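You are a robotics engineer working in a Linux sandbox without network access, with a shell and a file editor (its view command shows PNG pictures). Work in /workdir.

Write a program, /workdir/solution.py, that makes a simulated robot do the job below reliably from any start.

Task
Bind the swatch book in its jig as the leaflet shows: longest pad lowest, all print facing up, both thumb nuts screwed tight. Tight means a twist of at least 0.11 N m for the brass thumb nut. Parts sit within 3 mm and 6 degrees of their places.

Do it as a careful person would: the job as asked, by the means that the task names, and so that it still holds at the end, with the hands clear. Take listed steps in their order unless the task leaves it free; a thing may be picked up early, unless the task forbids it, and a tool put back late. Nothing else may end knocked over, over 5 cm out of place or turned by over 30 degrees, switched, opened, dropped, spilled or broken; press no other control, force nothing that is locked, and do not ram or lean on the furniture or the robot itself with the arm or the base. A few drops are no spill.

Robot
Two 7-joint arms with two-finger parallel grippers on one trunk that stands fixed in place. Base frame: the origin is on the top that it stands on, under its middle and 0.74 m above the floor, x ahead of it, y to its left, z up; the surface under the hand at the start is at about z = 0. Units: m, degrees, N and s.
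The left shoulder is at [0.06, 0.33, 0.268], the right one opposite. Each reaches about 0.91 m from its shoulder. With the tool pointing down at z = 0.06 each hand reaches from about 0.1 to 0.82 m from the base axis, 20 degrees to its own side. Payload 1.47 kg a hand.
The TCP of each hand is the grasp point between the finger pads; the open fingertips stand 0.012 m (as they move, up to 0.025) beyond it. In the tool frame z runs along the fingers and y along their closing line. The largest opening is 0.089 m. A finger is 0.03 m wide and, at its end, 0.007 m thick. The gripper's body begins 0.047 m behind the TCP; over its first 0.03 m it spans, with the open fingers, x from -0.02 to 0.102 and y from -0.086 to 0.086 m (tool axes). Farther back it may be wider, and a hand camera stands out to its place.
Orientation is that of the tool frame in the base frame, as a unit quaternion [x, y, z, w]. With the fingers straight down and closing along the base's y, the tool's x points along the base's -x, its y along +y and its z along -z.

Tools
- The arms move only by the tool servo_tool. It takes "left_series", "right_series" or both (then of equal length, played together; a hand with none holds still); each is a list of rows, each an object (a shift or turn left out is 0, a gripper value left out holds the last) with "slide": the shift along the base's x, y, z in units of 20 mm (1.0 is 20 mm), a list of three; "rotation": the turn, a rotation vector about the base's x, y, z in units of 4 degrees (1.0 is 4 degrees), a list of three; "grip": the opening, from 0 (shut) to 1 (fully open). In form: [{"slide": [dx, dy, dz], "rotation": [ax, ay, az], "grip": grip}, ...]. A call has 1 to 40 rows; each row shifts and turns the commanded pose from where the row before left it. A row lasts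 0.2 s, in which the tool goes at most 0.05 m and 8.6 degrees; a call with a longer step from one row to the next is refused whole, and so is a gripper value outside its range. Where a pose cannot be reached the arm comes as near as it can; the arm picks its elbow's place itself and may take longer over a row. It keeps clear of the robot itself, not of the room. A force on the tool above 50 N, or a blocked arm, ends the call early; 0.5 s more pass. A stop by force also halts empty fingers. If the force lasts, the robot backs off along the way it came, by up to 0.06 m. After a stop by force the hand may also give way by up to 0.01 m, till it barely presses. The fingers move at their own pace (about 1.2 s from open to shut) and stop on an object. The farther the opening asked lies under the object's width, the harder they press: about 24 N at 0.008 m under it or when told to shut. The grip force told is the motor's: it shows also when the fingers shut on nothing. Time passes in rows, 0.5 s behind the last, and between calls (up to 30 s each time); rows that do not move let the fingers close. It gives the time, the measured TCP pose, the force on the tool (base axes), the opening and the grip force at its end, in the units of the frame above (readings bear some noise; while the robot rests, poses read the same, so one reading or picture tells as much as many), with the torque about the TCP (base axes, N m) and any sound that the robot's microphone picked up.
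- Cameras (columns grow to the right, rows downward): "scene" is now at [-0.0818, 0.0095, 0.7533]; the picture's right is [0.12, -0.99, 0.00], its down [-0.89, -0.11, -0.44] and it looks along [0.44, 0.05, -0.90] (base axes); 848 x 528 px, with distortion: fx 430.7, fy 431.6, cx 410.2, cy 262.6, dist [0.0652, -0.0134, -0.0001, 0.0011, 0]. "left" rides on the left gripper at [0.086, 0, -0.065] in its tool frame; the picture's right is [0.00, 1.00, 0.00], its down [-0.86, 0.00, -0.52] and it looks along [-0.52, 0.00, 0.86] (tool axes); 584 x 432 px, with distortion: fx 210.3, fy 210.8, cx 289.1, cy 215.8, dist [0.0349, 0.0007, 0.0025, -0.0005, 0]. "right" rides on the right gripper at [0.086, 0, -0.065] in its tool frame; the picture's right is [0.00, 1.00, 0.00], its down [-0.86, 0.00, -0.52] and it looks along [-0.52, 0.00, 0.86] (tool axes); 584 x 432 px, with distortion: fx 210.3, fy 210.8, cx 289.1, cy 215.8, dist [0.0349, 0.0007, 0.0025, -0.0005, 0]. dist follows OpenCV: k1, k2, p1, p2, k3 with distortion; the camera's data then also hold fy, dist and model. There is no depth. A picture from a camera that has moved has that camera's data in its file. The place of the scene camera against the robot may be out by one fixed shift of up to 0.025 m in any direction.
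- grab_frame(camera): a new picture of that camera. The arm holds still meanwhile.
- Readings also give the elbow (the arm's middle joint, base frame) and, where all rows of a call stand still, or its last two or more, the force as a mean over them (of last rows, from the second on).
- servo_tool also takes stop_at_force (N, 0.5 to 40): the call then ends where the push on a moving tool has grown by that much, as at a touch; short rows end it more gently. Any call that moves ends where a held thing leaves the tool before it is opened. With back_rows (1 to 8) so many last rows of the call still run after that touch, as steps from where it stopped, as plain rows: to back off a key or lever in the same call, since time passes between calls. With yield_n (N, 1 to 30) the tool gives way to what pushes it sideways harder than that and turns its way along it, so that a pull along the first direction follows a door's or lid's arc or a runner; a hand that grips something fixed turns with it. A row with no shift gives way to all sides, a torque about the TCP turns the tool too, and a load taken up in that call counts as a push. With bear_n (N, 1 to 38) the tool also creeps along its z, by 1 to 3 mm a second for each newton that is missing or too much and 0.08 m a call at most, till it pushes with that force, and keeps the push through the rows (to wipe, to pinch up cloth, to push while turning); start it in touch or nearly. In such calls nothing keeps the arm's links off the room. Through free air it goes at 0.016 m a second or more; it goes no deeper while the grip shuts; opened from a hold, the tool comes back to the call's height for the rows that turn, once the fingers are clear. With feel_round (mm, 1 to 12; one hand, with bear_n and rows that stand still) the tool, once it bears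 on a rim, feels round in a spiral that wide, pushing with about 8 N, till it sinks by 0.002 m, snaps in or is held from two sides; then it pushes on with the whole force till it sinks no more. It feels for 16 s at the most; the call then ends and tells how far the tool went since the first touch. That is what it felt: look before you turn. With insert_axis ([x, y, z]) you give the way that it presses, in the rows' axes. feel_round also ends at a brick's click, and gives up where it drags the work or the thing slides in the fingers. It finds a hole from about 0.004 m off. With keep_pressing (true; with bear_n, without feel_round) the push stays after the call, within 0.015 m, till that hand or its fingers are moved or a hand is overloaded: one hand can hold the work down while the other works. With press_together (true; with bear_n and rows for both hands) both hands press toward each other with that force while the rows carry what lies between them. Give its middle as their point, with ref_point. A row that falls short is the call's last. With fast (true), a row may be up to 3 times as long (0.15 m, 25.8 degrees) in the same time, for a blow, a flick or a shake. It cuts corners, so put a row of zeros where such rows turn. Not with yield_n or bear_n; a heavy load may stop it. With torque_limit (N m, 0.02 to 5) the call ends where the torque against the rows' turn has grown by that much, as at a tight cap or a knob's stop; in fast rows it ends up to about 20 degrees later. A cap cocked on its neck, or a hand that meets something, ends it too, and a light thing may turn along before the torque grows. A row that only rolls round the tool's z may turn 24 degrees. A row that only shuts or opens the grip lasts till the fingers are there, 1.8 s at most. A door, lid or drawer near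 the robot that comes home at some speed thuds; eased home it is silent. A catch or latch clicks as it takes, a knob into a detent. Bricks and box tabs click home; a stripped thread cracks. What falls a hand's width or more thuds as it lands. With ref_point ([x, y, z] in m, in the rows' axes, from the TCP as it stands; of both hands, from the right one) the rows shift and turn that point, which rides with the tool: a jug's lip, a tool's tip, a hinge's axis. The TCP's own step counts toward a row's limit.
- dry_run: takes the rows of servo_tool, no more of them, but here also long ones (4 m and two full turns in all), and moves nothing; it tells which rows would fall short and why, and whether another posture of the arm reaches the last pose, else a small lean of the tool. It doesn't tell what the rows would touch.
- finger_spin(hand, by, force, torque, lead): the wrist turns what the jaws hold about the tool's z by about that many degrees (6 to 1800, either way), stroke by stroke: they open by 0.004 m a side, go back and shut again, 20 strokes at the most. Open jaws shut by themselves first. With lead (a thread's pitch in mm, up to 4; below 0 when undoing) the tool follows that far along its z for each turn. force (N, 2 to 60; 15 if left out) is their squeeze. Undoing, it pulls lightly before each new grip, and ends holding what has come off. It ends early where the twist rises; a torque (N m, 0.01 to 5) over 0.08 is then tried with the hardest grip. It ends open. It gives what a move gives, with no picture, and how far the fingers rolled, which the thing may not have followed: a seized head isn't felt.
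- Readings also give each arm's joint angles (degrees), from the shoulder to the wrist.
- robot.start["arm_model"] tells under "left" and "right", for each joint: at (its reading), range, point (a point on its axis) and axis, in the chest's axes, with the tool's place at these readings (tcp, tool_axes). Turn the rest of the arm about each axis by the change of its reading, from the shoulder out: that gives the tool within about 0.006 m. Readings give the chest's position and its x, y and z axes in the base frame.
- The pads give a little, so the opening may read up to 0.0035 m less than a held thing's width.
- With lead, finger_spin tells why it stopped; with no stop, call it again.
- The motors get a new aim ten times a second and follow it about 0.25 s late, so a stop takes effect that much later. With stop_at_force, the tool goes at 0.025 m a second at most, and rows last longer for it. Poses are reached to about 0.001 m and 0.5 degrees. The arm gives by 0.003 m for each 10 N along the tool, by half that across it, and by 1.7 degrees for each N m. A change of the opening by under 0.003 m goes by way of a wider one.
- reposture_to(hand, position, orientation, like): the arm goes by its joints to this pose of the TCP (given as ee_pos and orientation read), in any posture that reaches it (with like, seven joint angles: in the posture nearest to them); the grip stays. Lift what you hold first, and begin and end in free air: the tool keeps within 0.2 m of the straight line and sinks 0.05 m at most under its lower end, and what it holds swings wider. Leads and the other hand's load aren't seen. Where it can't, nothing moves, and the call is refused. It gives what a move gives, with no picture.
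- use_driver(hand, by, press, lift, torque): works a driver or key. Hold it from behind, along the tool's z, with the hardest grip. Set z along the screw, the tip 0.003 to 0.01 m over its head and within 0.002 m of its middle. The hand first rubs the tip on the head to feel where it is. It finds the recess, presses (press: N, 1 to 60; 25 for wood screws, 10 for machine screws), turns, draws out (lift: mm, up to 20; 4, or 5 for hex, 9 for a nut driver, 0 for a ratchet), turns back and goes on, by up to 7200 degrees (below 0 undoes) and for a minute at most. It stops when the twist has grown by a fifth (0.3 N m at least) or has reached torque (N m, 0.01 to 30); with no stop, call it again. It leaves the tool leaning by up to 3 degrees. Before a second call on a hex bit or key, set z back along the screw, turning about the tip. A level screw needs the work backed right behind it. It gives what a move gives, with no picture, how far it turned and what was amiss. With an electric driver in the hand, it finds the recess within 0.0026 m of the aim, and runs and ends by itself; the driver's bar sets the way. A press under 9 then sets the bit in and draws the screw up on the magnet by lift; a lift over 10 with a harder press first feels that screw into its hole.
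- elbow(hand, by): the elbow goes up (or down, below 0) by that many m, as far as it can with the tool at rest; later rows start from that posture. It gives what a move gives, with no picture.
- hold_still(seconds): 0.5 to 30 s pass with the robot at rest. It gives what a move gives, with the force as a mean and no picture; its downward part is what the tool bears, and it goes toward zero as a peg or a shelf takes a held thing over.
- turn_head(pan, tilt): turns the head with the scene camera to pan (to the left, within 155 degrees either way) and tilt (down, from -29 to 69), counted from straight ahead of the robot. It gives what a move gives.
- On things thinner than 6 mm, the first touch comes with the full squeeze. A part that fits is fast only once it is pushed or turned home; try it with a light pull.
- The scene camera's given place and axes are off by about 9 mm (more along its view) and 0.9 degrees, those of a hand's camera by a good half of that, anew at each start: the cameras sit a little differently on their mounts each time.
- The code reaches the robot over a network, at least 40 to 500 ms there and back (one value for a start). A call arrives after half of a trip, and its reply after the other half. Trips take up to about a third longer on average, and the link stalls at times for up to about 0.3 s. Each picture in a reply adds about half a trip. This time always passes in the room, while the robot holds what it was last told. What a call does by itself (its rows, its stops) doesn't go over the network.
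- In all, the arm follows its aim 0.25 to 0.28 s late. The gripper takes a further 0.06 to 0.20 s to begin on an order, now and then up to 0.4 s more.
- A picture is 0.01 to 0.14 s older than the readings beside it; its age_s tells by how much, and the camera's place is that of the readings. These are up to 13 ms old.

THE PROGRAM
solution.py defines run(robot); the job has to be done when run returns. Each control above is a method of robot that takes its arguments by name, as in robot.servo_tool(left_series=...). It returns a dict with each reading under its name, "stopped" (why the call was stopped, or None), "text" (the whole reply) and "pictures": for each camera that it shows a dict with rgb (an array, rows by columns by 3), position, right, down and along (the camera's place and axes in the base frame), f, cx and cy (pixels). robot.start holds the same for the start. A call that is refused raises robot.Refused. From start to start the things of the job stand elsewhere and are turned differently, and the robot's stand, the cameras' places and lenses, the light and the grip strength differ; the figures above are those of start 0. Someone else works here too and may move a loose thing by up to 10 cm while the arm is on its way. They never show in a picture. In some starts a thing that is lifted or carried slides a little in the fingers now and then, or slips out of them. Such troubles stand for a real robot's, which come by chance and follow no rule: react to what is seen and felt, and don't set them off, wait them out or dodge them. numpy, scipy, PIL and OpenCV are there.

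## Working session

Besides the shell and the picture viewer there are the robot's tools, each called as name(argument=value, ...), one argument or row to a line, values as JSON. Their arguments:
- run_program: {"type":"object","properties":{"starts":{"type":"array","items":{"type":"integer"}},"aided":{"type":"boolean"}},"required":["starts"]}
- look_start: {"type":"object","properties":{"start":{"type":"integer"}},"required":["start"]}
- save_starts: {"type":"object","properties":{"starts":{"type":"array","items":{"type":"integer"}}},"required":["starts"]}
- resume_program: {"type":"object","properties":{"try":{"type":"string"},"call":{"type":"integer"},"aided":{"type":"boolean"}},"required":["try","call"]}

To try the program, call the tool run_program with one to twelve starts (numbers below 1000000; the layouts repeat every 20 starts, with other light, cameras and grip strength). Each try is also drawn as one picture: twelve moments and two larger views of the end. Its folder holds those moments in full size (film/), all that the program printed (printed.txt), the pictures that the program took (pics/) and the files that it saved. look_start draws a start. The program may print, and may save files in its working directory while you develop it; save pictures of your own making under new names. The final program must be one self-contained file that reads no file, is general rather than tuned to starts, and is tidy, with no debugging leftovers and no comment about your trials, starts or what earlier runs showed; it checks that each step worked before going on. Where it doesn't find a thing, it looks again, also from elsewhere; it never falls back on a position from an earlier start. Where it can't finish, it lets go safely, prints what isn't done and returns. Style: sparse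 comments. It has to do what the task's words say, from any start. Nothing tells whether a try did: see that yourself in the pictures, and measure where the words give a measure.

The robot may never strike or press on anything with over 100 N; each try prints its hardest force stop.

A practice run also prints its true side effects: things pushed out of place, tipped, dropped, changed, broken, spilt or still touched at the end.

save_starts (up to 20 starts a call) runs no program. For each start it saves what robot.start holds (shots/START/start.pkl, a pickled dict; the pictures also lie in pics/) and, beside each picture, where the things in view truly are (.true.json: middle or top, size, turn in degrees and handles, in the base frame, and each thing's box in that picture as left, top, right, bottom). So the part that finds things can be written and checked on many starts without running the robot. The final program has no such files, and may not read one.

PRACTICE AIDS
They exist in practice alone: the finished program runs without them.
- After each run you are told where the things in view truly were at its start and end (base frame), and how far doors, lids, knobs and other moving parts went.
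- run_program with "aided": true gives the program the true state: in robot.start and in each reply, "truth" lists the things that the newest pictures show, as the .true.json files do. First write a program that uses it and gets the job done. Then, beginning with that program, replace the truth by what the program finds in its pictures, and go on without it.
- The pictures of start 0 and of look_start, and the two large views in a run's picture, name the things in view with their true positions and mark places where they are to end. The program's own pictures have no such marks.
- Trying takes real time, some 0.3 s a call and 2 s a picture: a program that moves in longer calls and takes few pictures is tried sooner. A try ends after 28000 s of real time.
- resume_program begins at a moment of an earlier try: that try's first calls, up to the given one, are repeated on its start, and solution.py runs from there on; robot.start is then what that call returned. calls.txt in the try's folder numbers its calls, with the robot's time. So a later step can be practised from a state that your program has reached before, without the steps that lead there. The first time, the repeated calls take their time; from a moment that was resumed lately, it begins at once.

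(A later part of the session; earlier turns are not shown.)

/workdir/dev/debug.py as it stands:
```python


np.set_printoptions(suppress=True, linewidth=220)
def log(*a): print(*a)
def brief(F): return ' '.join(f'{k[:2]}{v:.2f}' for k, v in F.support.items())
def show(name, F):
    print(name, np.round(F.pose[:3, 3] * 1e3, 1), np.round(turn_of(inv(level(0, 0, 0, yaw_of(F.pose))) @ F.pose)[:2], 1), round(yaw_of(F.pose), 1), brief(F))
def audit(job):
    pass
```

```bash
cd /workdir; cut -c1-150 runs/012_start18/printed.txt | head -125
```

```text
back cover lap 0 0.79 [ 0.308 -0.032] 90
  jig? [304.2  60.   11. ] [-0. -0.] 90.2 he1.00 po0.97 si1.00 ta1.00
  jig? [ 304.8 -117.9   11. ] [ 0. -0.] -89.8 he1.00 po0.00 si1.00 ta1.00
  jig? [304.4  59.9  11. ] [-0. -0.] 90.2 he1.00 po1.00 si1.00 ta1.00
  jig? [ 305.1 -118.1   11. ] [0. 0.] -89.8 he1.00 po0.00 si1.00 ta1.00
jig right [309.6  59.   11. ] [0. 0.] 89.9 he1.00 po0.98 si0.97 ta1.00
  mount [ 6.75 -0.8   0.98] [-0.36 -0.49 -0.02]
  jig? [308.1  61.9  11. ] [0. 0.] 89.7 he1.00 po0.95 si0.97 ta1.00
  jig? [ 307.3 -116.1   11. ] [-0. -0.] -90.2 he1.00 po0.00 si0.97 ta1.00
jig left [309.4  59.4  11. ] [0. 0.] 90.2 he1.00 po0.94 si0.95 ta1.00
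  mount [-0.19  1.85  1.36] [-0.1   0.59 -0.17]
purple pad lap 0 0.79 [ 0.249 -0.348] 92
  hover [ 249.8 -265.6   16.5] [-0.4 -0.1] 91.9 he1.00 ho1.00 si0.97
  low [ 250.4 -265.7   16.6] [0.1 0.2] 92.0 he1.00 ho1.00 si1.00
  held [  0.7  -0.2 -16. ] [-0.3  0.1  0.2] off [-1.4  0.2 71.9] he1.00 ho0.90 si0.88 0.058
  held [  0.7  -0.3 -16. ] [0.1 0.2 0.2] off [ 0.9 -0.3 51.4] he0.94 ho0.97 si0.88 0.058
  held [  0.7  -0.1 -15.9] [-0.3  0.3  0.1] off [ 0.6 -0.6  6.4] he0.78 ho0.78 si0.87 0.058
  release at 1.9 [-0.2 -0.4 -0.8]
  seat [ 0.4 -0.7 -0.4] [-0.1  0.2 -0.4] he1.00 ho0.80 si0.85
blue pad lap 0 0.78 [0.366 0.312] 94
  hover [361.7 380.5  16.4] [-0.3  0.1] 94.7 he1.00 ho1.00 si0.97
  low [362.  380.4  16.3] [-0.4  0.2] 94.6 he1.00 ho1.00 si1.00
  held [  0.4   0.1 -14.7] [-0.2  0.2  0.1] off [ 1.9  1.2 70.5] he1.00 ho1.00 si0.95 0.058
  held [  0.4   0.1 -14.7] [-0.3  0.2  0.1] off [-0.4 -0.9 52.1] he1.00 ho1.00 si0.93 0.058
  held [  0.4   0.2 -14.5] [-0.3 -0.7  0.1] off [-1.4 -0.6 12.8] he1.00 ho0.68 si0.88 0.058
  release at 3.8 [ 0.3 -0.3 -0.4]
  seat [-1.   0.  -0.7] [-0.2  0.3  0.2] he1.00 ho0.82 si1.00
green pad lap 0 0.76 [0.186 0.294] 94
  hover [181.6 357.   13.4] [-0.1 -0.4] 94.3 he1.00 ho0.72 si0.95
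    dry left [0.187 0.29  0.028] 94 left hand would fall short: row 3, 4, 5 (row 3: joint 2, 4 at its end (1 is at the shoulder); short by 0.007 m and
orange pad lap 0 0.85 [0.276 0.301] 94
  hover [274.9 344.9  16.5] [-0.2  1.2] 94.7 he1.00 ho1.00 si0.98
  draw out orange pad [0.071 0.005]
    left 142.5 [0.2888 0.2971 0.0395] [0.6 0.2 0.7] ['stopped in row 12 (left hand): the force on the tool changed by as much as was asked; the comman
  dragged [-2.6 -1.7  5.8]
green pad lap 0 1 [0.187 0.29 ] 94
  hover [181.9 356.8  13.7] [-0.4 -0.3] 94.2 he1.00 ho0.82 si0.92
    dry left [0.187 0.29  0.028] 94 left hand would fall short: row 3, 4, 5 (row 3: joint 4 at its end (1 is at the shoulder); short by 0.009 m and 0.
  draw out green pad [0.075 0.006]
    left 157.9 [0.1971 0.2902 0.0397] [ 0.5 -0.8  0.7] ['stopped in row 10 (left hand): the force on the tool changed by as much as was asked; the com
  dragged [-0.7  0.3  4.3]
green pad lap 0 1 [0.262 0.296] 94
  hover [258.9 362.8  16. ] [0.3 0. ] 95.4 he0.94 ho1.00 si1.00
  low [258.8 362.7  16.3] [-0.1  0.2] 95.4 he1.00 ho1.00 si0.97
  held [  0.9   0.  -15.3] [-0.1  0.2  0.1] off [-0.3 -2.  73.1] he0.94 ho0.97 si0.90 0.058
  held [  1.    0.1 -15.1] [-0.3  0.3  0.1] off [ 0.9 -0.1 52.1] he0.94 ho0.97 si0.90 0.058
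  held [  0.7   0.1 -14.6] [-0.9 -2.7  0.1] off [-1.   0.4 19.7] he0.89 ho0.80 si0.90 0.058
  release at 1.8 [-0.5 -0.9  1.9]
  seat [ 0.6  0.2 -0.4] [-0.   0.1  0. ] he1.00 ho0.82 si1.00
yellow pad lap 0 0.83 [ 0.339 -0.345] 92
  hover [ 341.2 -291.1   16.5] [-0.1  1.3] 92.0 he0.89 ho1.00 si1.00
  low [ 341.4 -290.8   16.7] [-0.4  0.5] 92.0 he0.56 ho1.00 si1.00
  held [  0.8  -0.3 -14.9] [-0.3  0.  -0.1] off [ 1.3  3.1 67.4] he0.67 ho0.97 si0.98 0.0579
  held [  0.9  -0.3 -14.7] [-0.5  0.1 -0.1] off [-0.4 -0.9 51.5] he0.72 ho1.00 si0.97 0.0579
    right 216.9 [0.3112 0.0002 0.0591] [ 0.9  0.6 -0.5] ['stopped in row 10 (right hand): the force on the tool changed by as much as was asked; the c
  held [  0.8  -0.1 -15. ] [-0.5 -1.2 -0.2] off [-0.3 -1.5 35. ] he0.83 ho0.95 si1.00 0.0579
  release at 2.7 [ 0.6  0.9 -1.1]
  seat [-1.3  0.   0.3] [ 0.   0.7 -0. ] he1.00 ho0.85 si1.00
orange pad lap 0 1 [0.35  0.302] 95
  hover [344.8 351.2  16.6] [-0.5  1.3] 95.4 he0.89 ho1.00 si1.00
  low [344.9 351.2  16.3] [-0.2  0.5] 95.4 he0.72 ho1.00 si1.00
  held [  0.5   0.  -15.4] [-0.3  0.3  0.3] off [-2.4 -0.8 70.3] he0.94 ho1.00 si0.95 0.0576
  held [  0.6  -0.  -15.2] [-0.4  0.4  0.3] off [ 0.4  0.2 51.9] he1.00 ho0.95 si0.97 0.0576
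    left 248.5 [0.3098 0.0122 0.0671] [-0.3 -1.3  0.6] ['stopped in row 5 (left hand): the force on the tool changed by as much as was asked; the comm
  held [  0.6   0.  -15.2] [-0.3  0.3  0.3] off [ 1.5 -0.6 41.4] he1.00 ho1.00 si0.87 0.0576
  held [  0.6  -0.  -15.2] [-0.3  0.3  0.3] off [ 1.8 -0.3 54.6] he0.94 ho0.97 si0.93 0.0576
  held [  0.6  -0.  -15.2] [-0.4  0.3  0.3] off [-0.1  1.  51.2] he1.00 ho0.95 si0.87 0.0576
    left 257.6 [0.3096 0.0115 0.0595] [ 0.1 -0.1 -0.2] ['stopped in row 8 (left hand): the force on the tool changed by as much as was asked; the comm
  held [  0.4   0.  -15.2] [-0.4 -0.7  0.3] off [ 0.5  0.3 33.9] he0.94 ho0.93 si0.92 0.0576
  release at 2.3 [ 0.7 -1.2 -0.5]
  seat [-0.7 -0.2 -0.1] [-0.2  0.8 -0. ] he1.00 ho0.80 si1.00
pink pad lap 0 0.72 [ 0.158 -0.35 ] 92
  hover [ 159.2 -316.5   15. ] [-3.9  0.3] 91.9 he1.00 ho0.53 si1.00
    dry right [ 0.16  -0.355  0.03 ] 92 right hand would fall short: row 4, 5, 6 (row 4: joint 4 at its end (1 is at the shoulder); short by 0.051 m a
  draw out pink pad [0.1   0.003]
    right 280.6 [ 0.1695 -0.3537  0.0403] [1.1 0.5 1. ] ['stopped in row 10 (right hand): the force on the tool changed by as much as was asked; the c
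  dragged [-0.1 -0.7  3.6]
pink pad lap 0 1 [ 0.26  -0.352] 92
  hover [ 262.2 -312.4   16.2] [1.3 1.5] 92.0 he1.00 ho0.93 si0.98
  low [ 262.6 -312.1   16.2] [0.5 0.7] 91.9 he0.33 ho1.00 si1.00
    SHORT right [ 0.264 -0.351  0.031] [-0.0007 -0.0003  0.0084] [-20.1, -32.7, 24.1, 180.8, 24.8, 32.1, -112.5]
Setback: the fingers met something at the pink pad
pink pad lap 0 1 [ 0.264 -0.351] 92
  hover [ 262.5 -312.    16.2] [-0.1  1.5] 92.1 he0.89 ho1.00 si1.00
  low [ 262.6 -312.    16.6] [-0.   0.7] 91.8 he0.39 ho1.00 si0.98
  held [ -0.1  -0.3 -14.9] [-0.3  0.4  0.1] off [ 0.8 -1.2 71.8] he1.00 ho1.00 si0.98 0.058
  held [ -0.2  -0.2 -15.3] [ 0.  -0.1 -0.1] off [ 0.2  0.1 51.6] he1.00 ho1.00 si0.93 0.058
  held [ -0.1  -0.2 -14.9] [ 0.2  0.  -0.1] off [-0.2 -0.1 28.7] he1.00 ho0.75 si0.88 0.058
  release at 1.7 [-0.8  0.  -0.1]
  seat [-1.3 -0.3  0.6] [-0.2  0.5  0.1] he1.00 ho0.35 si1.00
front cover lap 0 0.5 [ 0.433 -0.045] 122
  hover [421.1 -19.3  13.9] [0.4 0.5] 122.0 he1.00 ho0.82 si0.87 ta1.00
  low [421.1 -19.5  14.4] [-0.1 -0.1] 122.2 he1.00 ho0.85 si0.85 ta1.00
  held [  0.6  -0.3 -16.5] [ 0.1  0.2 -0.1] off [-0.1  1.2 71.4] he1.00 ho0.88 si0.70 ta1.00 0.0581
  held [  0.7  -0.2 -16.4] [ 0.1  0.2 -0.1] off [ 0.5  0.2 50.2] he1.00 ho1.00 si0.65 ta1.00 0.0581
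    right 342.7 [0.3104 0.029  0.0603] [-0.2 -0.5  1.7] ['stopped in row 7 (right hand): the force on the tool changed by as much as was asked; the co
  held [  1.5  -0.4 -16.3] [0.  0.4 0. ] off [ 0.6 -1.5 33. ] he1.00 ho0.60 si0.63 ta0.94 0.0581
  release at 3.0 [-0.2 -0.5  1.7]
  seat [ 0.3 -0.9  2.5] [ 0.3 -2.1  0.1] he1.00 ho0.70 si0.98 ta1.00
thumb nut lap 0 0.68 [0.546 0.181] 0
  nut? [549.4 178.7  -0. ] [-0. -0.] -0.0 nu1.00
  nut? [549.1 178.4  -0. ] [-0. -0.] 0.0 nu1.00
  nut grasp left -150 0.0
  nut [548.9 178.6   0. ] [-0. -0.] -0.0 nu1.00
  nut [548.8 178.5   0. ] [-0. -0.] -0.0 nu0.97
  nut [549.  178.9   0. ] [-0. -0.] 0.0 nu0.86
  nut held [-0.4  0.  30.3] [-0.7  0.  30.3] nu0.95 0.017
  nut held [-0.4  0.  30.3] [-0.8  0.1 30.3] nu0.45 0.017
  post [ 0.48 -0.48] po1.00
  nut held [-0.4  0.  30.3] [-0.9  0.1 30.3] nu0.34 0.017
    left 389.6 [0.3288 0.0607 0.0757] [-0.1 -0.3 -0.4] ['stopped in row 8 (left hand): the force on the tool changed by as much as was asked; the comm
  nut depth 2.62 [0.4  0.05]
  spin {'torque': 0.14, 'lead': 0.8} 900.0 [0.3291 0.06   0.0729] 0.0258
  spin {'torque': 0.14, 'lead': 0.8} 900.0 [0.328  0.0602 0.0703] 0.0258
    left 538.8 [0.3292 0.0598 0.069 ] [-0.1 -0.5 -0.1] ['stopped: the twist at the wrist rose to the torque asked for']
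  spin {'torque': 0.14, 'lead': 0.8} 365.0 [0.3292 0.0598 0.069 ] 0.0258
thumb nut lap 0 0.68 [0.546 0.181] 0
thumb nut lap 0 0.53 [ 0.606 -0.115] 0
  nut? [650.6 -55.4  -0. ] [ 0. -0.] -0.0 nu0.25
  nut? [664.7   4.8   0. ] [0. 0.] 0.0 
thumb nut lap 0 0.49 [ 0.183 -0.05 ] 0
  nut? [188.7 -50.4  -0. ] [-0.  0.] -0.0 nu0.95
  nut? [188.6 -50.6   0. ] [-0. -0.] 0.0 nu1.00
  nut grasp right 0 0.0
  nut [188.4 -51.    0. ] [-0.  0.] 0.0 nu1.00
```

View /workdir/runs/012_start18/film.png

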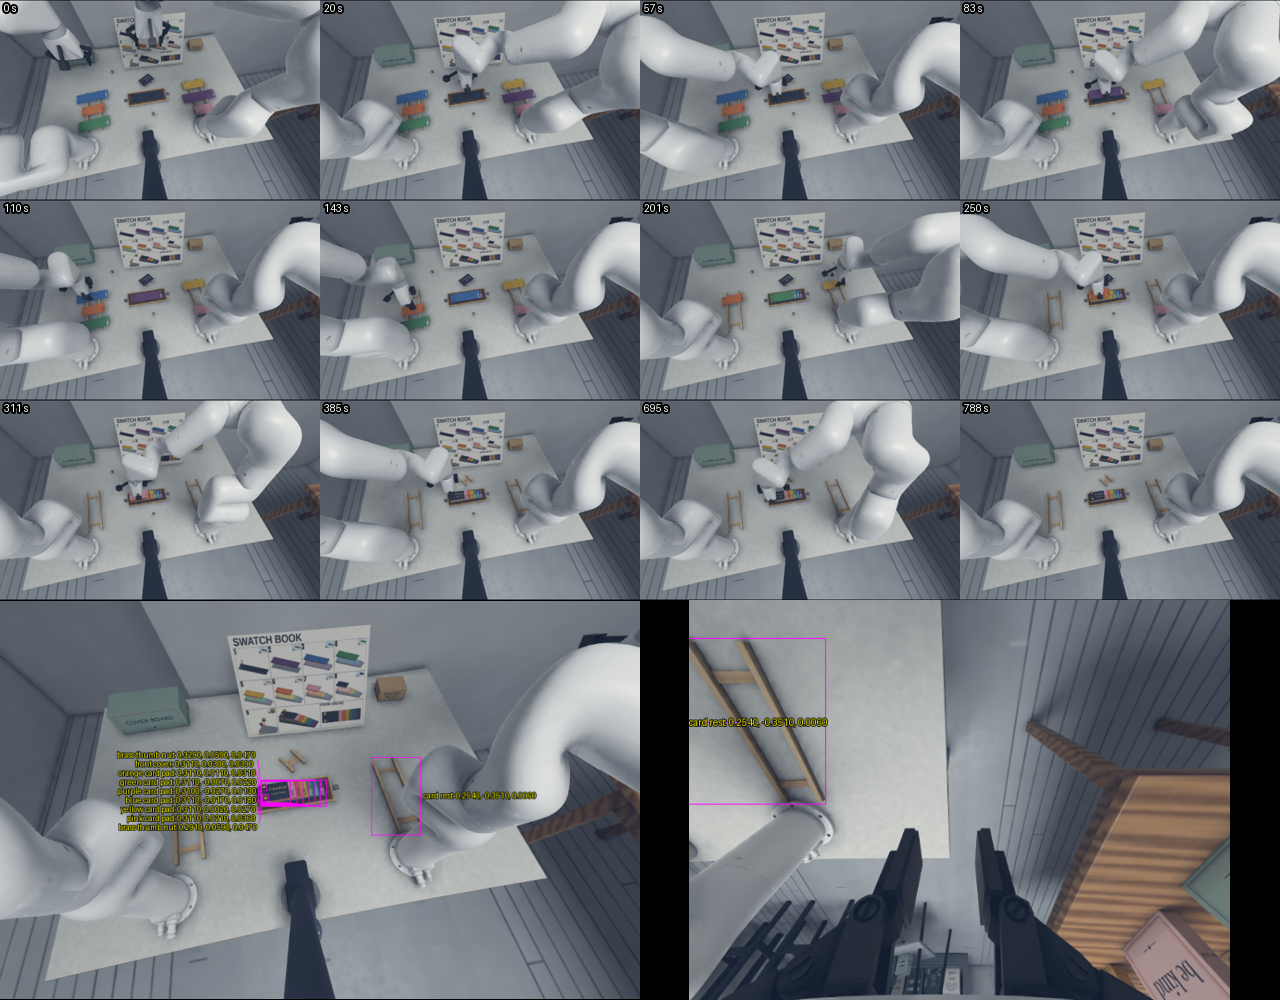

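```bash
cd /workdir; ls; cat build.sh; wc -l src/* dev/*.py; cat src/1_vision.py
```

```text
build.sh
dev
pics
runs
shots
solution.py
src
start0
v
#!/bin/bash
# build.sh [final|extra.py]
cd /workdir
if [ "$1" = final ]; then cat src/*.py | grep -v '#D$' > solution.py; else cat src/*.py dev/debug.py $1 > solution.py; fi
python3 -c "import solution"
  331 src/1_vision.py
  154 src/2_arm.py
  472 src/3_job.py
   69 dev/ba0.py
   50 dev/base.py
   31 dev/cam.py
    9 dev/debug.py
   13 dev/mont.py
   27 dev/stats.py
   29 dev/t1.py
   18 dev/t2.py
   16 dev/util.py
   18 dev/x1.py
   34 dev/x2.py
 1271 total
"""Binds the swatch book: six pads and the front cover go on the posts, then both thumb nuts are screwed tight."""
from collections import namedtuple
from functools import cached_property

import cv2
import numpy as np
from numpy.linalg import inv
from scipy.spatial.transform import Rotation

# A plate's frame lies on its top face midway between the holes; x points to the near end.
Plate = namedtuple('Plate', 'name length thickness hue saturation')
PLATES = [
    Plate('purple pad', 0.204, 0.0045, 270, 0.34),
    Plate('blue pad', 0.185, 0.0045, 215, 0.56),
    Plate('green pad', 0.166, 0.0045, 151, 0.38),
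    Plate('yellow pad', 0.147, 0.0045, 42, 0.56),
    Plate('orange pad', 0.128, 0.0045, 19, 0.56),
    Plate('pink pad', 0.109, 0.0045, 340, 0.24),
    Plate('front cover', 0.090, 0.003, 219, 0.35),
]
BACK_COVER = Plate('back cover', 0.210, 0.003, 219, 0.35)
WIDTH, HOLE_INSET, HOLE_SIDE, HOLE_RADIUS = 0.058, 0.016, 0.019, 0.0032
REST_TOP, BACK_COVER_TOP, POST_LENGTH = 0.012, 0.011, 0.037
POST_TIP = [(0.0025, -0.007), (0.0025, -0.0008), (0.0017, 0.0)]
NUT_HEIGHT, NUT_WIDTH = 0.013, 0.0165
NUT_PROFILE = [(0.0082, 0.0), (0.0082, 0.0122), (0.0074, NUT_HEIGHT)]


def pose(shift=(0, 0, 0), turn=(0, 0, 0)):
    """A 4x4 pose from a shift in m and a rotation vector in degrees."""
    T = np.eye(4)
    T[:3, :3] = Rotation.from_rotvec(turn, degrees=True).as_matrix()
    T[:3, 3] = shift
    return T


def level(x, y, z, yaw):
    return pose((x, y, z), (0, 0, yaw))


def apply(T, points):
    return np.asarray(points, float) @ T[:3, :3].T + T[:3, 3]


def turn_of(T):
    return Rotation.from_matrix(T[:3, :3]).as_rotvec(degrees=True)


def bearing(vector):
    return np.degrees(np.arctan2(vector[1], vector[0]))


def yaw_of(T):
    return bearing(T[:, 0])


def tilt_of(T):
    return np.degrees(np.arccos(min(1.0, abs(T[2, 2]))))


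def wrap(angle):
    return (angle + 180) % 360 - 180


def heading(angle):
    return np.array([np.cos(np.radians(angle)), np.sin(np.radians(angle))])


def ramp(value, low, high):
    return np.clip((value - low) / (high - low), 0, 1)


def middle_of(plate):
    return np.array([HOLE_INSET - plate.length / 2, 0, 0])


def corners_of(plate):
    tail = HOLE_INSET - plate.length
    return np.array([[x, y * WIDTH / 2, 0] for x, y in ((HOLE_INSET, -1), (HOLE_INSET, 1), (tail, 1), (tail, -1))])


def sample(image, pixels):
    pixels = pixels.astype(np.float32)
    return cv2.remap(image, pixels[..., 0], pixels[..., 1], cv2.INTER_LINEAR, borderMode=cv2.BORDER_REPLICATE)


class View:
    """A picture and its camera; mount is the camera's true pose against the one that the robot gives."""

    def __init__(self, picture, mount=np.eye(4)):
        self.rgb = picture['rgb']
        self.size = np.array(self.rgb.shape[1::-1])
        self.given = pose(picture['position'])
        u, _, vt = np.linalg.svd(np.array([picture['right'], picture['down'], picture['along']], float).T)
        self.given[:3, :3] = u @ vt
        self.camera = self.given @ mount
        self.focal = np.array([picture['f'], picture.get('fy', picture['f'])])
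        self.centre = np.array([picture['cx'], picture['cy']])
        self.dist = np.array(picture.get('dist', np.zeros(5)), float)
        self.likenesses = {}

    def project(self, points):
        c = (np.asarray(points) - self.camera[:3, 3]) @ self.camera[:3, :3]
        x, y = (np.clip(c[..., i] / np.maximum(c[..., 2], 1e-3), -1.7, 1.7) for i in (0, 1))
        k1, k2, p1, p2, k3 = self.dist
        r2 = x * x + y * y
        gain = 1 + r2 * (k1 + r2 * (k2 + r2 * k3))
        bent = np.stack([x * gain + 2 * p1 * x * y + p2 * (r2 + 2 * x * x),
                         y * gain + p1 * (r2 + 2 * y * y) + 2 * p2 * x * y], -1)
        return bent * self.focal + self.centre

    def on_plane(self, pixels, z):
        bent = (np.asarray(pixels, float).reshape(-1, 1, 2) - self.centre) / self.focal
        xy = cv2.undistortPoints(bent, np.eye(3), self.dist).reshape(-1, 2)
        rays = np.c_[xy, np.ones(len(xy))] @ self.camera[:3, :3].T
        return self.camera[:3, 3] + rays * ((z - self.camera[2, 3]) / np.minimum(rays[:, 2], -1e-3))[:, None]

    def shows(self, pixels, margin=4):
        return np.all((pixels > margin) & (pixels < self.size - 1 - margin), axis=-1)

    @cached_property
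    def colour(self):
        """The picture scaled so that the table is white."""
        image = cv2.GaussianBlur(self.rgb.astype(np.float32), (0, 0), 0.6)
        some = image[::4, ::4].reshape(-1, 3)
        some = some[some.mean(1) >= np.percentile(some.mean(1), 55)]
        white = np.ones(3)
        for limit in (0.22, 0.1, 0.06):
            ratio = some / white + 1e-6
            tint = np.ptp(ratio, axis=1) / ratio.mean(1)
            white = np.median(some[tint <= max(limit, np.percentile(tint, 20))], axis=0)
        return (image / np.maximum(white, 1)).astype(np.float32)

    @cached_property
    def hsv(self):
        return cv2.split(cv2.cvtColor(self.colour, cv2.COLOR_RGB2HSV))

    @cached_property
    def gold(self):
        return self.colour[..., :2].mean(2, keepdims=True) - self.colour[..., 2:]

    @cached_property
    def brass(self):
        hue, saturation, _ = self.hsv
        return (ramp(abs(wrap(hue - 41)), 22, 12) * ramp(saturation, 0.12, 0.36)).astype(np.float32)

    def likeness(self, plate):
        """How much each pixel has the plate's colour, from 0 to 1."""
        if plate not in self.likenesses:
            hue, saturation, value = self.hsv
            like = ramp(abs(wrap(hue - plate.hue)), 20, 9) * ramp(saturation / plate.saturation, 0.5, 0.8)
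            if 'cover' in plate.name:
                like *= ramp(saturation, 0.54, 0.46) * ramp(value, 0.75, 0.65)
            elif 'blue' in plate.name:
                like *= ramp(saturation, 0.36, 0.48)
            self.likenesses[plate] = like.astype(np.float32)
        return self.likenesses[plate]


# Points of a model, where their edges lie in the picture, the outward normals there, and whether each was found.
Edges = namedtuple('Edges', 'points pixels normals found group')


def trace(view, image, like, pixels, normals, reach, contrast=0.9):
    """The likeliest edge along each normal: steep, with the thing's colour inside and another outside."""
    steps = np.arange(-reach - 3.5, reach + 3.6, 0.5)
    lines = pixels[:, None] + steps[:, None] * normals[:, None]
    profile = sample(image, lines).reshape(*lines.shape[:2], -1)
    alike = sample(like, lines)
    slope = np.linalg.norm(profile[:, 7:-5] - profile[:, 5:-7], axis=2)
    before, here, after = slope[:, :-2], slope[:, 1:-1], slope[:, 2:]
    inner, outer, steps = alike[:, 2:-12], alike[:, 12:-2], steps[7:-7]
    score = np.sqrt(here) * ((here >= before) & (here > after) & (here > 0.015)) * (0.1 + inner) * (1 - contrast * outer)
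    best = np.arange(len(pixels)), (score / (1 + (steps / (2 * reach)) ** 2)).argmax(1)
    bend = np.minimum(before[best] - 2 * here[best] + after[best], -1e-6)
    offset = steps[best[1]] + np.clip(0.25 * (before[best] - after[best]) / bend, -0.5, 0.5)
    return pixels + offset[:, None] * normals, score[best] > 0


def rim_edges(view, T, plate, points, outward, reach, group, contrast=0.9):
    pixels = view.project(apply(T, points))
    along = view.project(apply(T, points + 1e-4 * np.cross(outward, [0, 0, 1]))) - pixels
    normals = along[:, ::-1] * [1, -1] / np.maximum(np.linalg.norm(along, axis=1, keepdims=True), 1e-9)
    normals *= np.sign(((view.project(apply(T, points + 1e-4 * outward)) - pixels) * normals).sum(1))[:, None]
    keep = view.shows(pixels)
    if not keep.any():
        return []
    image = view.gold if plate == BACK_COVER else view.colour
    measured, found = trace(view, image, view.likeness(plate), pixels[keep], normals[keep], reach, contrast)
    return [Edges(points[keep], measured, normals[keep], found, group)]


def plate_edges(view, T, plate, reach, holes=True):
    eye = apply(inv(T), view.camera[:3, 3])
    corners = corners_of(plate)
    edges = []
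    for a, b, group in zip(corners, np.roll(corners, -1, 0), ('head', 'side', 'tail', 'side')):
        if group == 'tail' and 'pad' in plate.name:  # the print runs too close to that edge
            continue
        outward = np.cross(b - a, [0, 0, 1]) / np.linalg.norm(b - a)
        points = a + np.linspace(0.04, 0.96, 30 if group == 'side' else 18)[:, None] * (b - a)
        if (eye - a) @ outward > 0 and plate != BACK_COVER:
            points[:, 2] -= plate.thickness
        contrast = 0.5 if 'cover' in plate.name else 0.9
        edges += rim_edges(view, T, plate, points, np.tile(outward, (len(points), 1)), reach, group, contrast)
    if holes and reach <= 2.5:
        ring = np.array([[*heading(a), 0] for a in range(0, 360, 18)])
        points = np.vstack([[0, side * HOLE_SIDE, 0] + HOLE_RADIUS * ring for side in (-1, 1)])
        edges += rim_edges(view, T, plate, points, -np.vstack([ring, ring]), min(reach, 1.5), 'holes', 0.0)
    return edges


def brass_edges(view, T, profile, centre, reach, group):
    """The silhouette of an upright turned brass piece, given by its (radius, height) rings, without its foot."""
    solid = np.array([[*(radius * heading(a)), z] for radius, z in profile for a in range(0, 360, 12)]) + centre
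    flat = view.project(apply(T, solid))
    if not view.shows(flat).all():
        return []
    hull = cv2.convexHull(flat.astype(np.float32), returnPoints=False).ravel()
    foot = solid[:, 2] == solid[:, 2].min()
    points, normals = [], []
    for i, j in zip(hull, np.roll(hull, -1)):
        length = np.linalg.norm(flat[j] - flat[i])
        if length < 0.05 or foot[i] and foot[j]:
            continue
        normal = (flat[j] - flat[i])[::-1] * [1, -1] / length
        count = max(1, int(length / 1.5))
        for share in (np.arange(count) + 0.5) / count:
            points.append(solid[i] + share * (solid[j] - solid[i]))
            normals.append(normal * np.sign(normal @ (flat[i] - flat.mean(0))))
    if not points:
        return []
    points, normals = np.array(points), np.array(normals)
    measured, found = trace(view, view.gold, view.brass, view.project(apply(T, points)), normals, reach)
    return [Edges(points, measured, normals, found, group)]


def post_edges(view, T, reach, top=(0, 0, 0)):
    return brass_edges(view, T, POST_TIP, top, reach, 'posts')


def jig_edges(view, T, reach):
    edges = plate_edges(view, T, BACK_COVER, reach, holes=False)
    for side in (-1, 1) if reach <= 4 else ():
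        edges += post_edges(view, T, reach, [0, side * HOLE_SIDE, POST_LENGTH])
    return edges


def nut_edges(view, T, reach):
    return brass_edges(view, T, NUT_PROFILE, [0, 0, 0], reach, 'nut')


# support: for each group of edges, the share that lies where the fitted model has it.
Fit = namedtuple('Fit', 'pose support mount')


def fit(views, edges_of, start, slack, reaches, calibrate=False):
    """Moves a model from start, by about slack (m, degrees; own axes), till its edges meet those in the views."""
    mount = inv(views[0].given) @ views[0].camera
    sigma = np.r_[slack, 0.4, 0.4, 0.006, 0.006, 0.01, [1.0] * 3][:14 if calibrate else 8]
    x = np.zeros(len(sigma))

    def unpack(x):
        v = x * sigma
        moved = mount @ pose(v[8:11], v[11:14]) if calibrate else mount
        for view in views:
            view.camera = view.given @ moved
        return start @ pose(v[:3], v[3:6]), v[6:8], moved

    def misses(x, traced):
        T, swell, _ = unpack(x)
        return np.concatenate([((view.project(apply(T, e.points)) - e.pixels) * e.normals).sum(1)
                               + swell[int(e.group in ('posts', 'holes'))] for view, e in traced])

    for reach in reaches:
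        T = unpack(x)[0]
        traced = [(view, e) for view in views for e in edges_of(view, T, reach)]
        if not traced:
            return Fit(start, {}, unpack(0 * x)[2])
        found = np.concatenate([e.found for _, e in traced])
        for scale in (0.6, 0.3, 0.2, 0.2):
            miss = misses(x, traced)
            slopes = np.array([misses(x + step, traced) - miss for step in np.eye(len(x)) * 1e-3]).T / 1e-3
            weights = found / (1 + (miss / (scale * reach)) ** 2) / max(0.8, 0.4 * reach) ** 2
            x = x - np.linalg.solve(slopes.T * weights @ slopes + np.eye(len(x)), slopes.T @ (weights * miss) + x)
    good = found & (abs(misses(x, traced)) < 0.8)
    groups = np.concatenate([[e.group] * len(e.points) for _, e in traced])
    T, _, moved = unpack(x)
    return Fit(T, {str(g): float(good[groups == g].mean()) for g in np.unique(groups)}, moved)


def outlines(view, mask, z):
    """The outlines of a mask's patches, laid on the plane at height z, each with its pixels."""
    contours, _ = cv2.findContours(mask.astype(np.uint8), cv2.RETR_EXTERNAL, cv2.CHAIN_APPROX_NONE)
    for contour in contours:
        if len(contour) >= 8:
            xy = view.on_plane(contour, z)[:, :2]
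            if np.abs(xy).max() < 1.0:
                yield xy.astype(np.float32), contour


# score: 1 for a whole thing of the right size, less for a piece of one.
Sighting = namedtuple('Sighting', 'score xy yaw')


def sight_plates(view, plate, z):
    mask = cv2.morphologyEx((view.likeness(plate) > 0.5).astype(np.uint8), cv2.MORPH_OPEN, np.ones((3, 3)))
    sightings = []
    for xy, _ in outlines(view, mask, z):
        centre, (length, width), yaw = cv2.minAreaRect(xy)
        if length < width:
            length, width, yaw = width, length, yaw + 90
        area = cv2.contourArea(xy)
        if area > 0.12 * plate.length * WIDTH and length < plate.length + 0.04 and width < WIDTH + 0.035:
            misfit = abs(length / plate.length - 1) + abs(width / WIDTH - 1) / 2 + (1 - area / (length * width))
            sightings.append(Sighting(1 / (1 + 2 * misfit), np.array(centre), yaw))
    return sorted(sightings, key=lambda s: -s.score)


def sight_nuts(view):
    _, saturation, _ = view.hsv
    mask = cv2.morphologyEx((view.brass > 0.7).astype(np.uint8), cv2.MORPH_CLOSE, np.ones((3, 3)))
    sightings = []
    for xy, contour in outlines(view, mask, NUT_HEIGHT / 2):
        centre, sides, _ = cv2.minAreaRect(xy)
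        patch = cv2.drawContours(np.zeros_like(mask), [contour], 0, 1, -1) > 0
        depth = np.percentile(saturation[patch], 85)
        if 0.008 < min(sides) < 0.024 and max(sides) < 0.04 and depth > 0.36:
            score = min(1.0, depth / 0.5) / (1 + 3 * abs(min(sides) / NUT_WIDTH - 1))
            sightings.append(Sighting(score, np.array(centre), 0.0))
    return sorted(sightings, key=lambda s: -s.score)
```

```bash
cd /workdir; cat src/2_arm.py; cat dev/debug.py
```

```text
FLIP = pose(turn=(180, 0, 0))
CAMERA = pose((0.086, 0, -0.065), Rotation.from_euler('xyz', (-31.12, 0, 90), degrees=True).as_rotvec(degrees=True))
WIDE, OPEN, NARROW, SHUT = 1.0, 0.82, 0.38, 0.0
TRAVEL_HEIGHT, BASE_ROOM, TRUNK_ROOM = 0.10, 0.225, 0.19


def upright(xy, z, yaw):
    """The tool with its fingers down and its camera towards yaw."""
    return level(*xy[:2], z, yaw) @ FLIP


def raised(T, height):
    return pose((0, 0, height)) @ T


def distance(a, b):
    return np.linalg.norm(np.subtract(a[:2], b[:2]))


def finger_length(gap):
    """How far the fingertips stand beyond the TCP at this opening."""
    return np.interp(gap, [0, 0.016, 0.027, 0.044, 0.058, 0.067, 0.076, 0.089],
                     [0.0245, 0.0254, 0.0253, 0.0238, 0.0217, 0.0197, 0.0169, 0.0123])


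class Arm:
    """pose is where the tool is; aim is the commanded pose, about which it scatters from move to move."""

    def __init__(self, robot, side):
        self.robot, self.side = robot, side
        self.sign = 1 if side == 'left' else -1
        self.base = np.array([0.06, 0.33 * self.sign])
        self.mount, self.bias = np.eye(4), np.zeros(3)
        self.parked = False
        self.note(robot.start)

    def note(self, reply, expected=None):
        self.pose = pose(reply[self.side + '_ee_pos'] + self.bias)
        self.pose[:3, :3] = Rotation.from_quat(reply[self.side + '_orientation']).as_matrix()
        self.gap = reply[self.side + '_finger_gap']
        self.force = np.array(reply[self.side + '_contact_force'])
        self.joints = reply[self.side + '_joint angles']
        self.stopped = reply['stopped']
        if 'sound' in reply['text'] or self.stopped: log('   ', self.side, reply['time_s'], np.round(self.pose[:3, 3], 4), self.force, [l[:110] for l in reply['text'].split('\n') if l.startswith(('sound', 'stopped'))])  #D
        if expected is None or self.stopped or np.abs(self.pose - expected).max() > 0.015:
            self.aim, self.readings = self.pose.copy(), 1
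        else:
            miss = (self.pose - expected)[:3, 3]
            fresh = np.linalg.norm((expected - self.aim)[:3, 3]) > 0.025 or np.abs(miss).max() > 0.002
            self.readings = 1.3 if fresh else min(self.readings + 1, 4)
            self.aim = pose(miss / self.readings) @ expected

    def look(self):
        view = View(self.robot.grab_frame(camera=self.side)['pictures'][self.side], self.mount)
        seen = view.given @ inv(CAMERA)
        change = 0.6 * (seen - self.pose)[:3, 3]
        self.bias = self.bias + change
        self.pose = seen
        self.aim[:3, 3] += change
        self.aim[:3, :3] = seen[:3, :3]
        return view

    def roll(self, T):
        """The wrist's turn against the plane of the arm."""
        return wrap(yaw_of(T) - bearing(T[:2, 3] - self.base))

    def effort(self, T):
        return distance(T[:, 3], self.base) + 0.1 * ramp(abs(self.roll(T)), 120, 170)

    def rows(self, way, step, turn_step=8):
        rows = []
        for a, b in zip([self.aim, *way], way):
            shift, turn = b[:3, 3] - a[:3, 3], turn_of(b @ inv(a))
            count = int(np.ceil(max(np.linalg.norm(shift) / step, np.linalg.norm(turn) / turn_step, 1e-6)))
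            rows += [{'slide': (shift / count / 0.02).tolist(), 'rotation': (turn / count / 4).tolist()}] * count
        return rows

    def move(self, *way, step=0.03, grip=None, **limits):
        """Goes through the poses in straight lines; tells whether it got to the end."""
        rows = self.rows(way, step) + [{}]
        if grip is not None:
            rows[0] = dict(rows[0], grip=grip)
        for first in range(0, len(rows), 40):
            reply = self.robot.servo_tool(**{self.side + '_series': rows[first:first + 40]}, **limits)
            if reply['stopped']:
                break
        self.note(reply, way[-1])
        self.parked = False
        if not self.stopped and np.abs(self.pose - way[-1])[:3, 3].max() > 0.004: log('    SHORT', self.side, np.round(way[-1][:3, 3], 3), np.round((self.pose - way[-1])[:3, 3], 4), self.joints)  #D
        return not self.stopped and np.linalg.norm((self.pose - way[-1])[:3, 3]) < 0.008

    def rise(self, z=TRAVEL_HEIGHT, **options):
        self.move(raised(self.aim, max(0, z - self.aim[2, 3])), **options)

    def grip(self, opening):
        self.note(self.robot.servo_tool(**{self.side + '_series': [{'grip': opening}]}), self.aim)

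    def spin(self, by, **options):
        reply = self.robot.finger_spin(hand=self.side, by=by, **options)
        self.note(reply)
        log('  spin', options, reply['fingers rolled'], np.round(self.pose[:3, 3], 4), self.gap)  #D
        return reply['fingers rolled']

    def reaches(self, *way):
        rows = self.rows(way, 0.2, 60)
        text = self.robot.dry_run(**{self.side + '_series': rows})['text']
        if not text.startswith('every'): log('    dry', self.side, np.round(way[-1][:3, 3], 3), round(yaw_of(way[-1])), text[:140])  #D
        return text.startswith('every row is in reach')

    def clear_of_robot(self, xy):
        xy = np.array(xy[:2], float)
        for centre, room in [(self.base, BASE_ROOM), (self.base * [1, -1], BASE_ROOM), ((0, 0), TRUNK_ROOM)] * 3:
            if distance(xy, centre) < room:
                xy = centre + (xy - centre) * room / distance(xy, centre)
        return xy

    def route(self, target):
        """Up, across around the robot's bases without winding the wrist over its stop, and down to the target."""
        start = self.aim
        low, high = (max(TRAVEL_HEIGHT, T[2, 3]) for T in (start, target))
        way = [raised(start, low - start[2, 3])] if low > start[2, 3] + 0.005 else []
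        winding = self.roll(target) - self.roll(start)
        count = int(max(distance(start[:, 3], target[:, 3]) / 0.04, abs(winding) / 24))
        for share in np.linspace(0, 1, count + 2)[1:-1]:
            xy = self.clear_of_robot(start[:2, 3] + share * (target[:2, 3] - start[:2, 3]))
            yaw = self.roll(start) + share * winding + bearing(xy - self.base)
            way.append(upright(xy, low + share * (high - low), yaw))
        return way + ([raised(target, high - target[2, 3])] if high > target[2, 3] + 0.005 else []) + [target]

    def travel(self, target, **options):
        return self.move(*self.route(target), step=0.045, **options)

    def unfold(self, azimuth, radius, z, roll):
        """Goes by the joints to a pose in free air, with the elbow up."""
        if self.aim[2, 3] < 0.23 or self.aim[0, 3] > 0.42:
            xy = self.clear_of_robot([min(self.aim[0, 3], 0.40), self.aim[1, 3]])
            self.travel(upright(xy, max(0.24, self.aim[2, 3]), yaw_of(self.aim)))
        target = upright(self.base + radius * heading(azimuth), z, azimuth + roll)
        like = [float(angle) for angle in (-self.sign * azimuth, 0, 0, 130, 0, 50, self.sign * roll)]
        orientation = Rotation.from_matrix(target[:3, :3]).as_quat().tolist()
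        try:
            self.note(self.robot.reposture_to(hand=self.side, position=target[:3, 3].tolist(),
                                              orientation=orientation, like=like))
        except self.robot.Refused:
            log('    REFUSED', self.side, like, self.joints)  #D
            self.travel(target)
        self.parked = False

    def park(self):
        if not self.parked:
            self.unfold(60 * self.sign, 0.40, 0.30, 60)
            self.parked = True


np.set_printoptions(suppress=True, linewidth=220)
def log(*a): print(*a)
def brief(F): return ' '.join(f'{k[:2]}{v:.2f}' for k, v in F.support.items())
def show(name, F):
    print(name, np.round(F.pose[:3, 3] * 1e3, 1), np.round(turn_of(inv(level(0, 0, 0, yaw_of(F.pose))) @ F.pose)[:2], 1), round(yaw_of(F.pose), 1), brief(F))
def audit(job):
    pass
```

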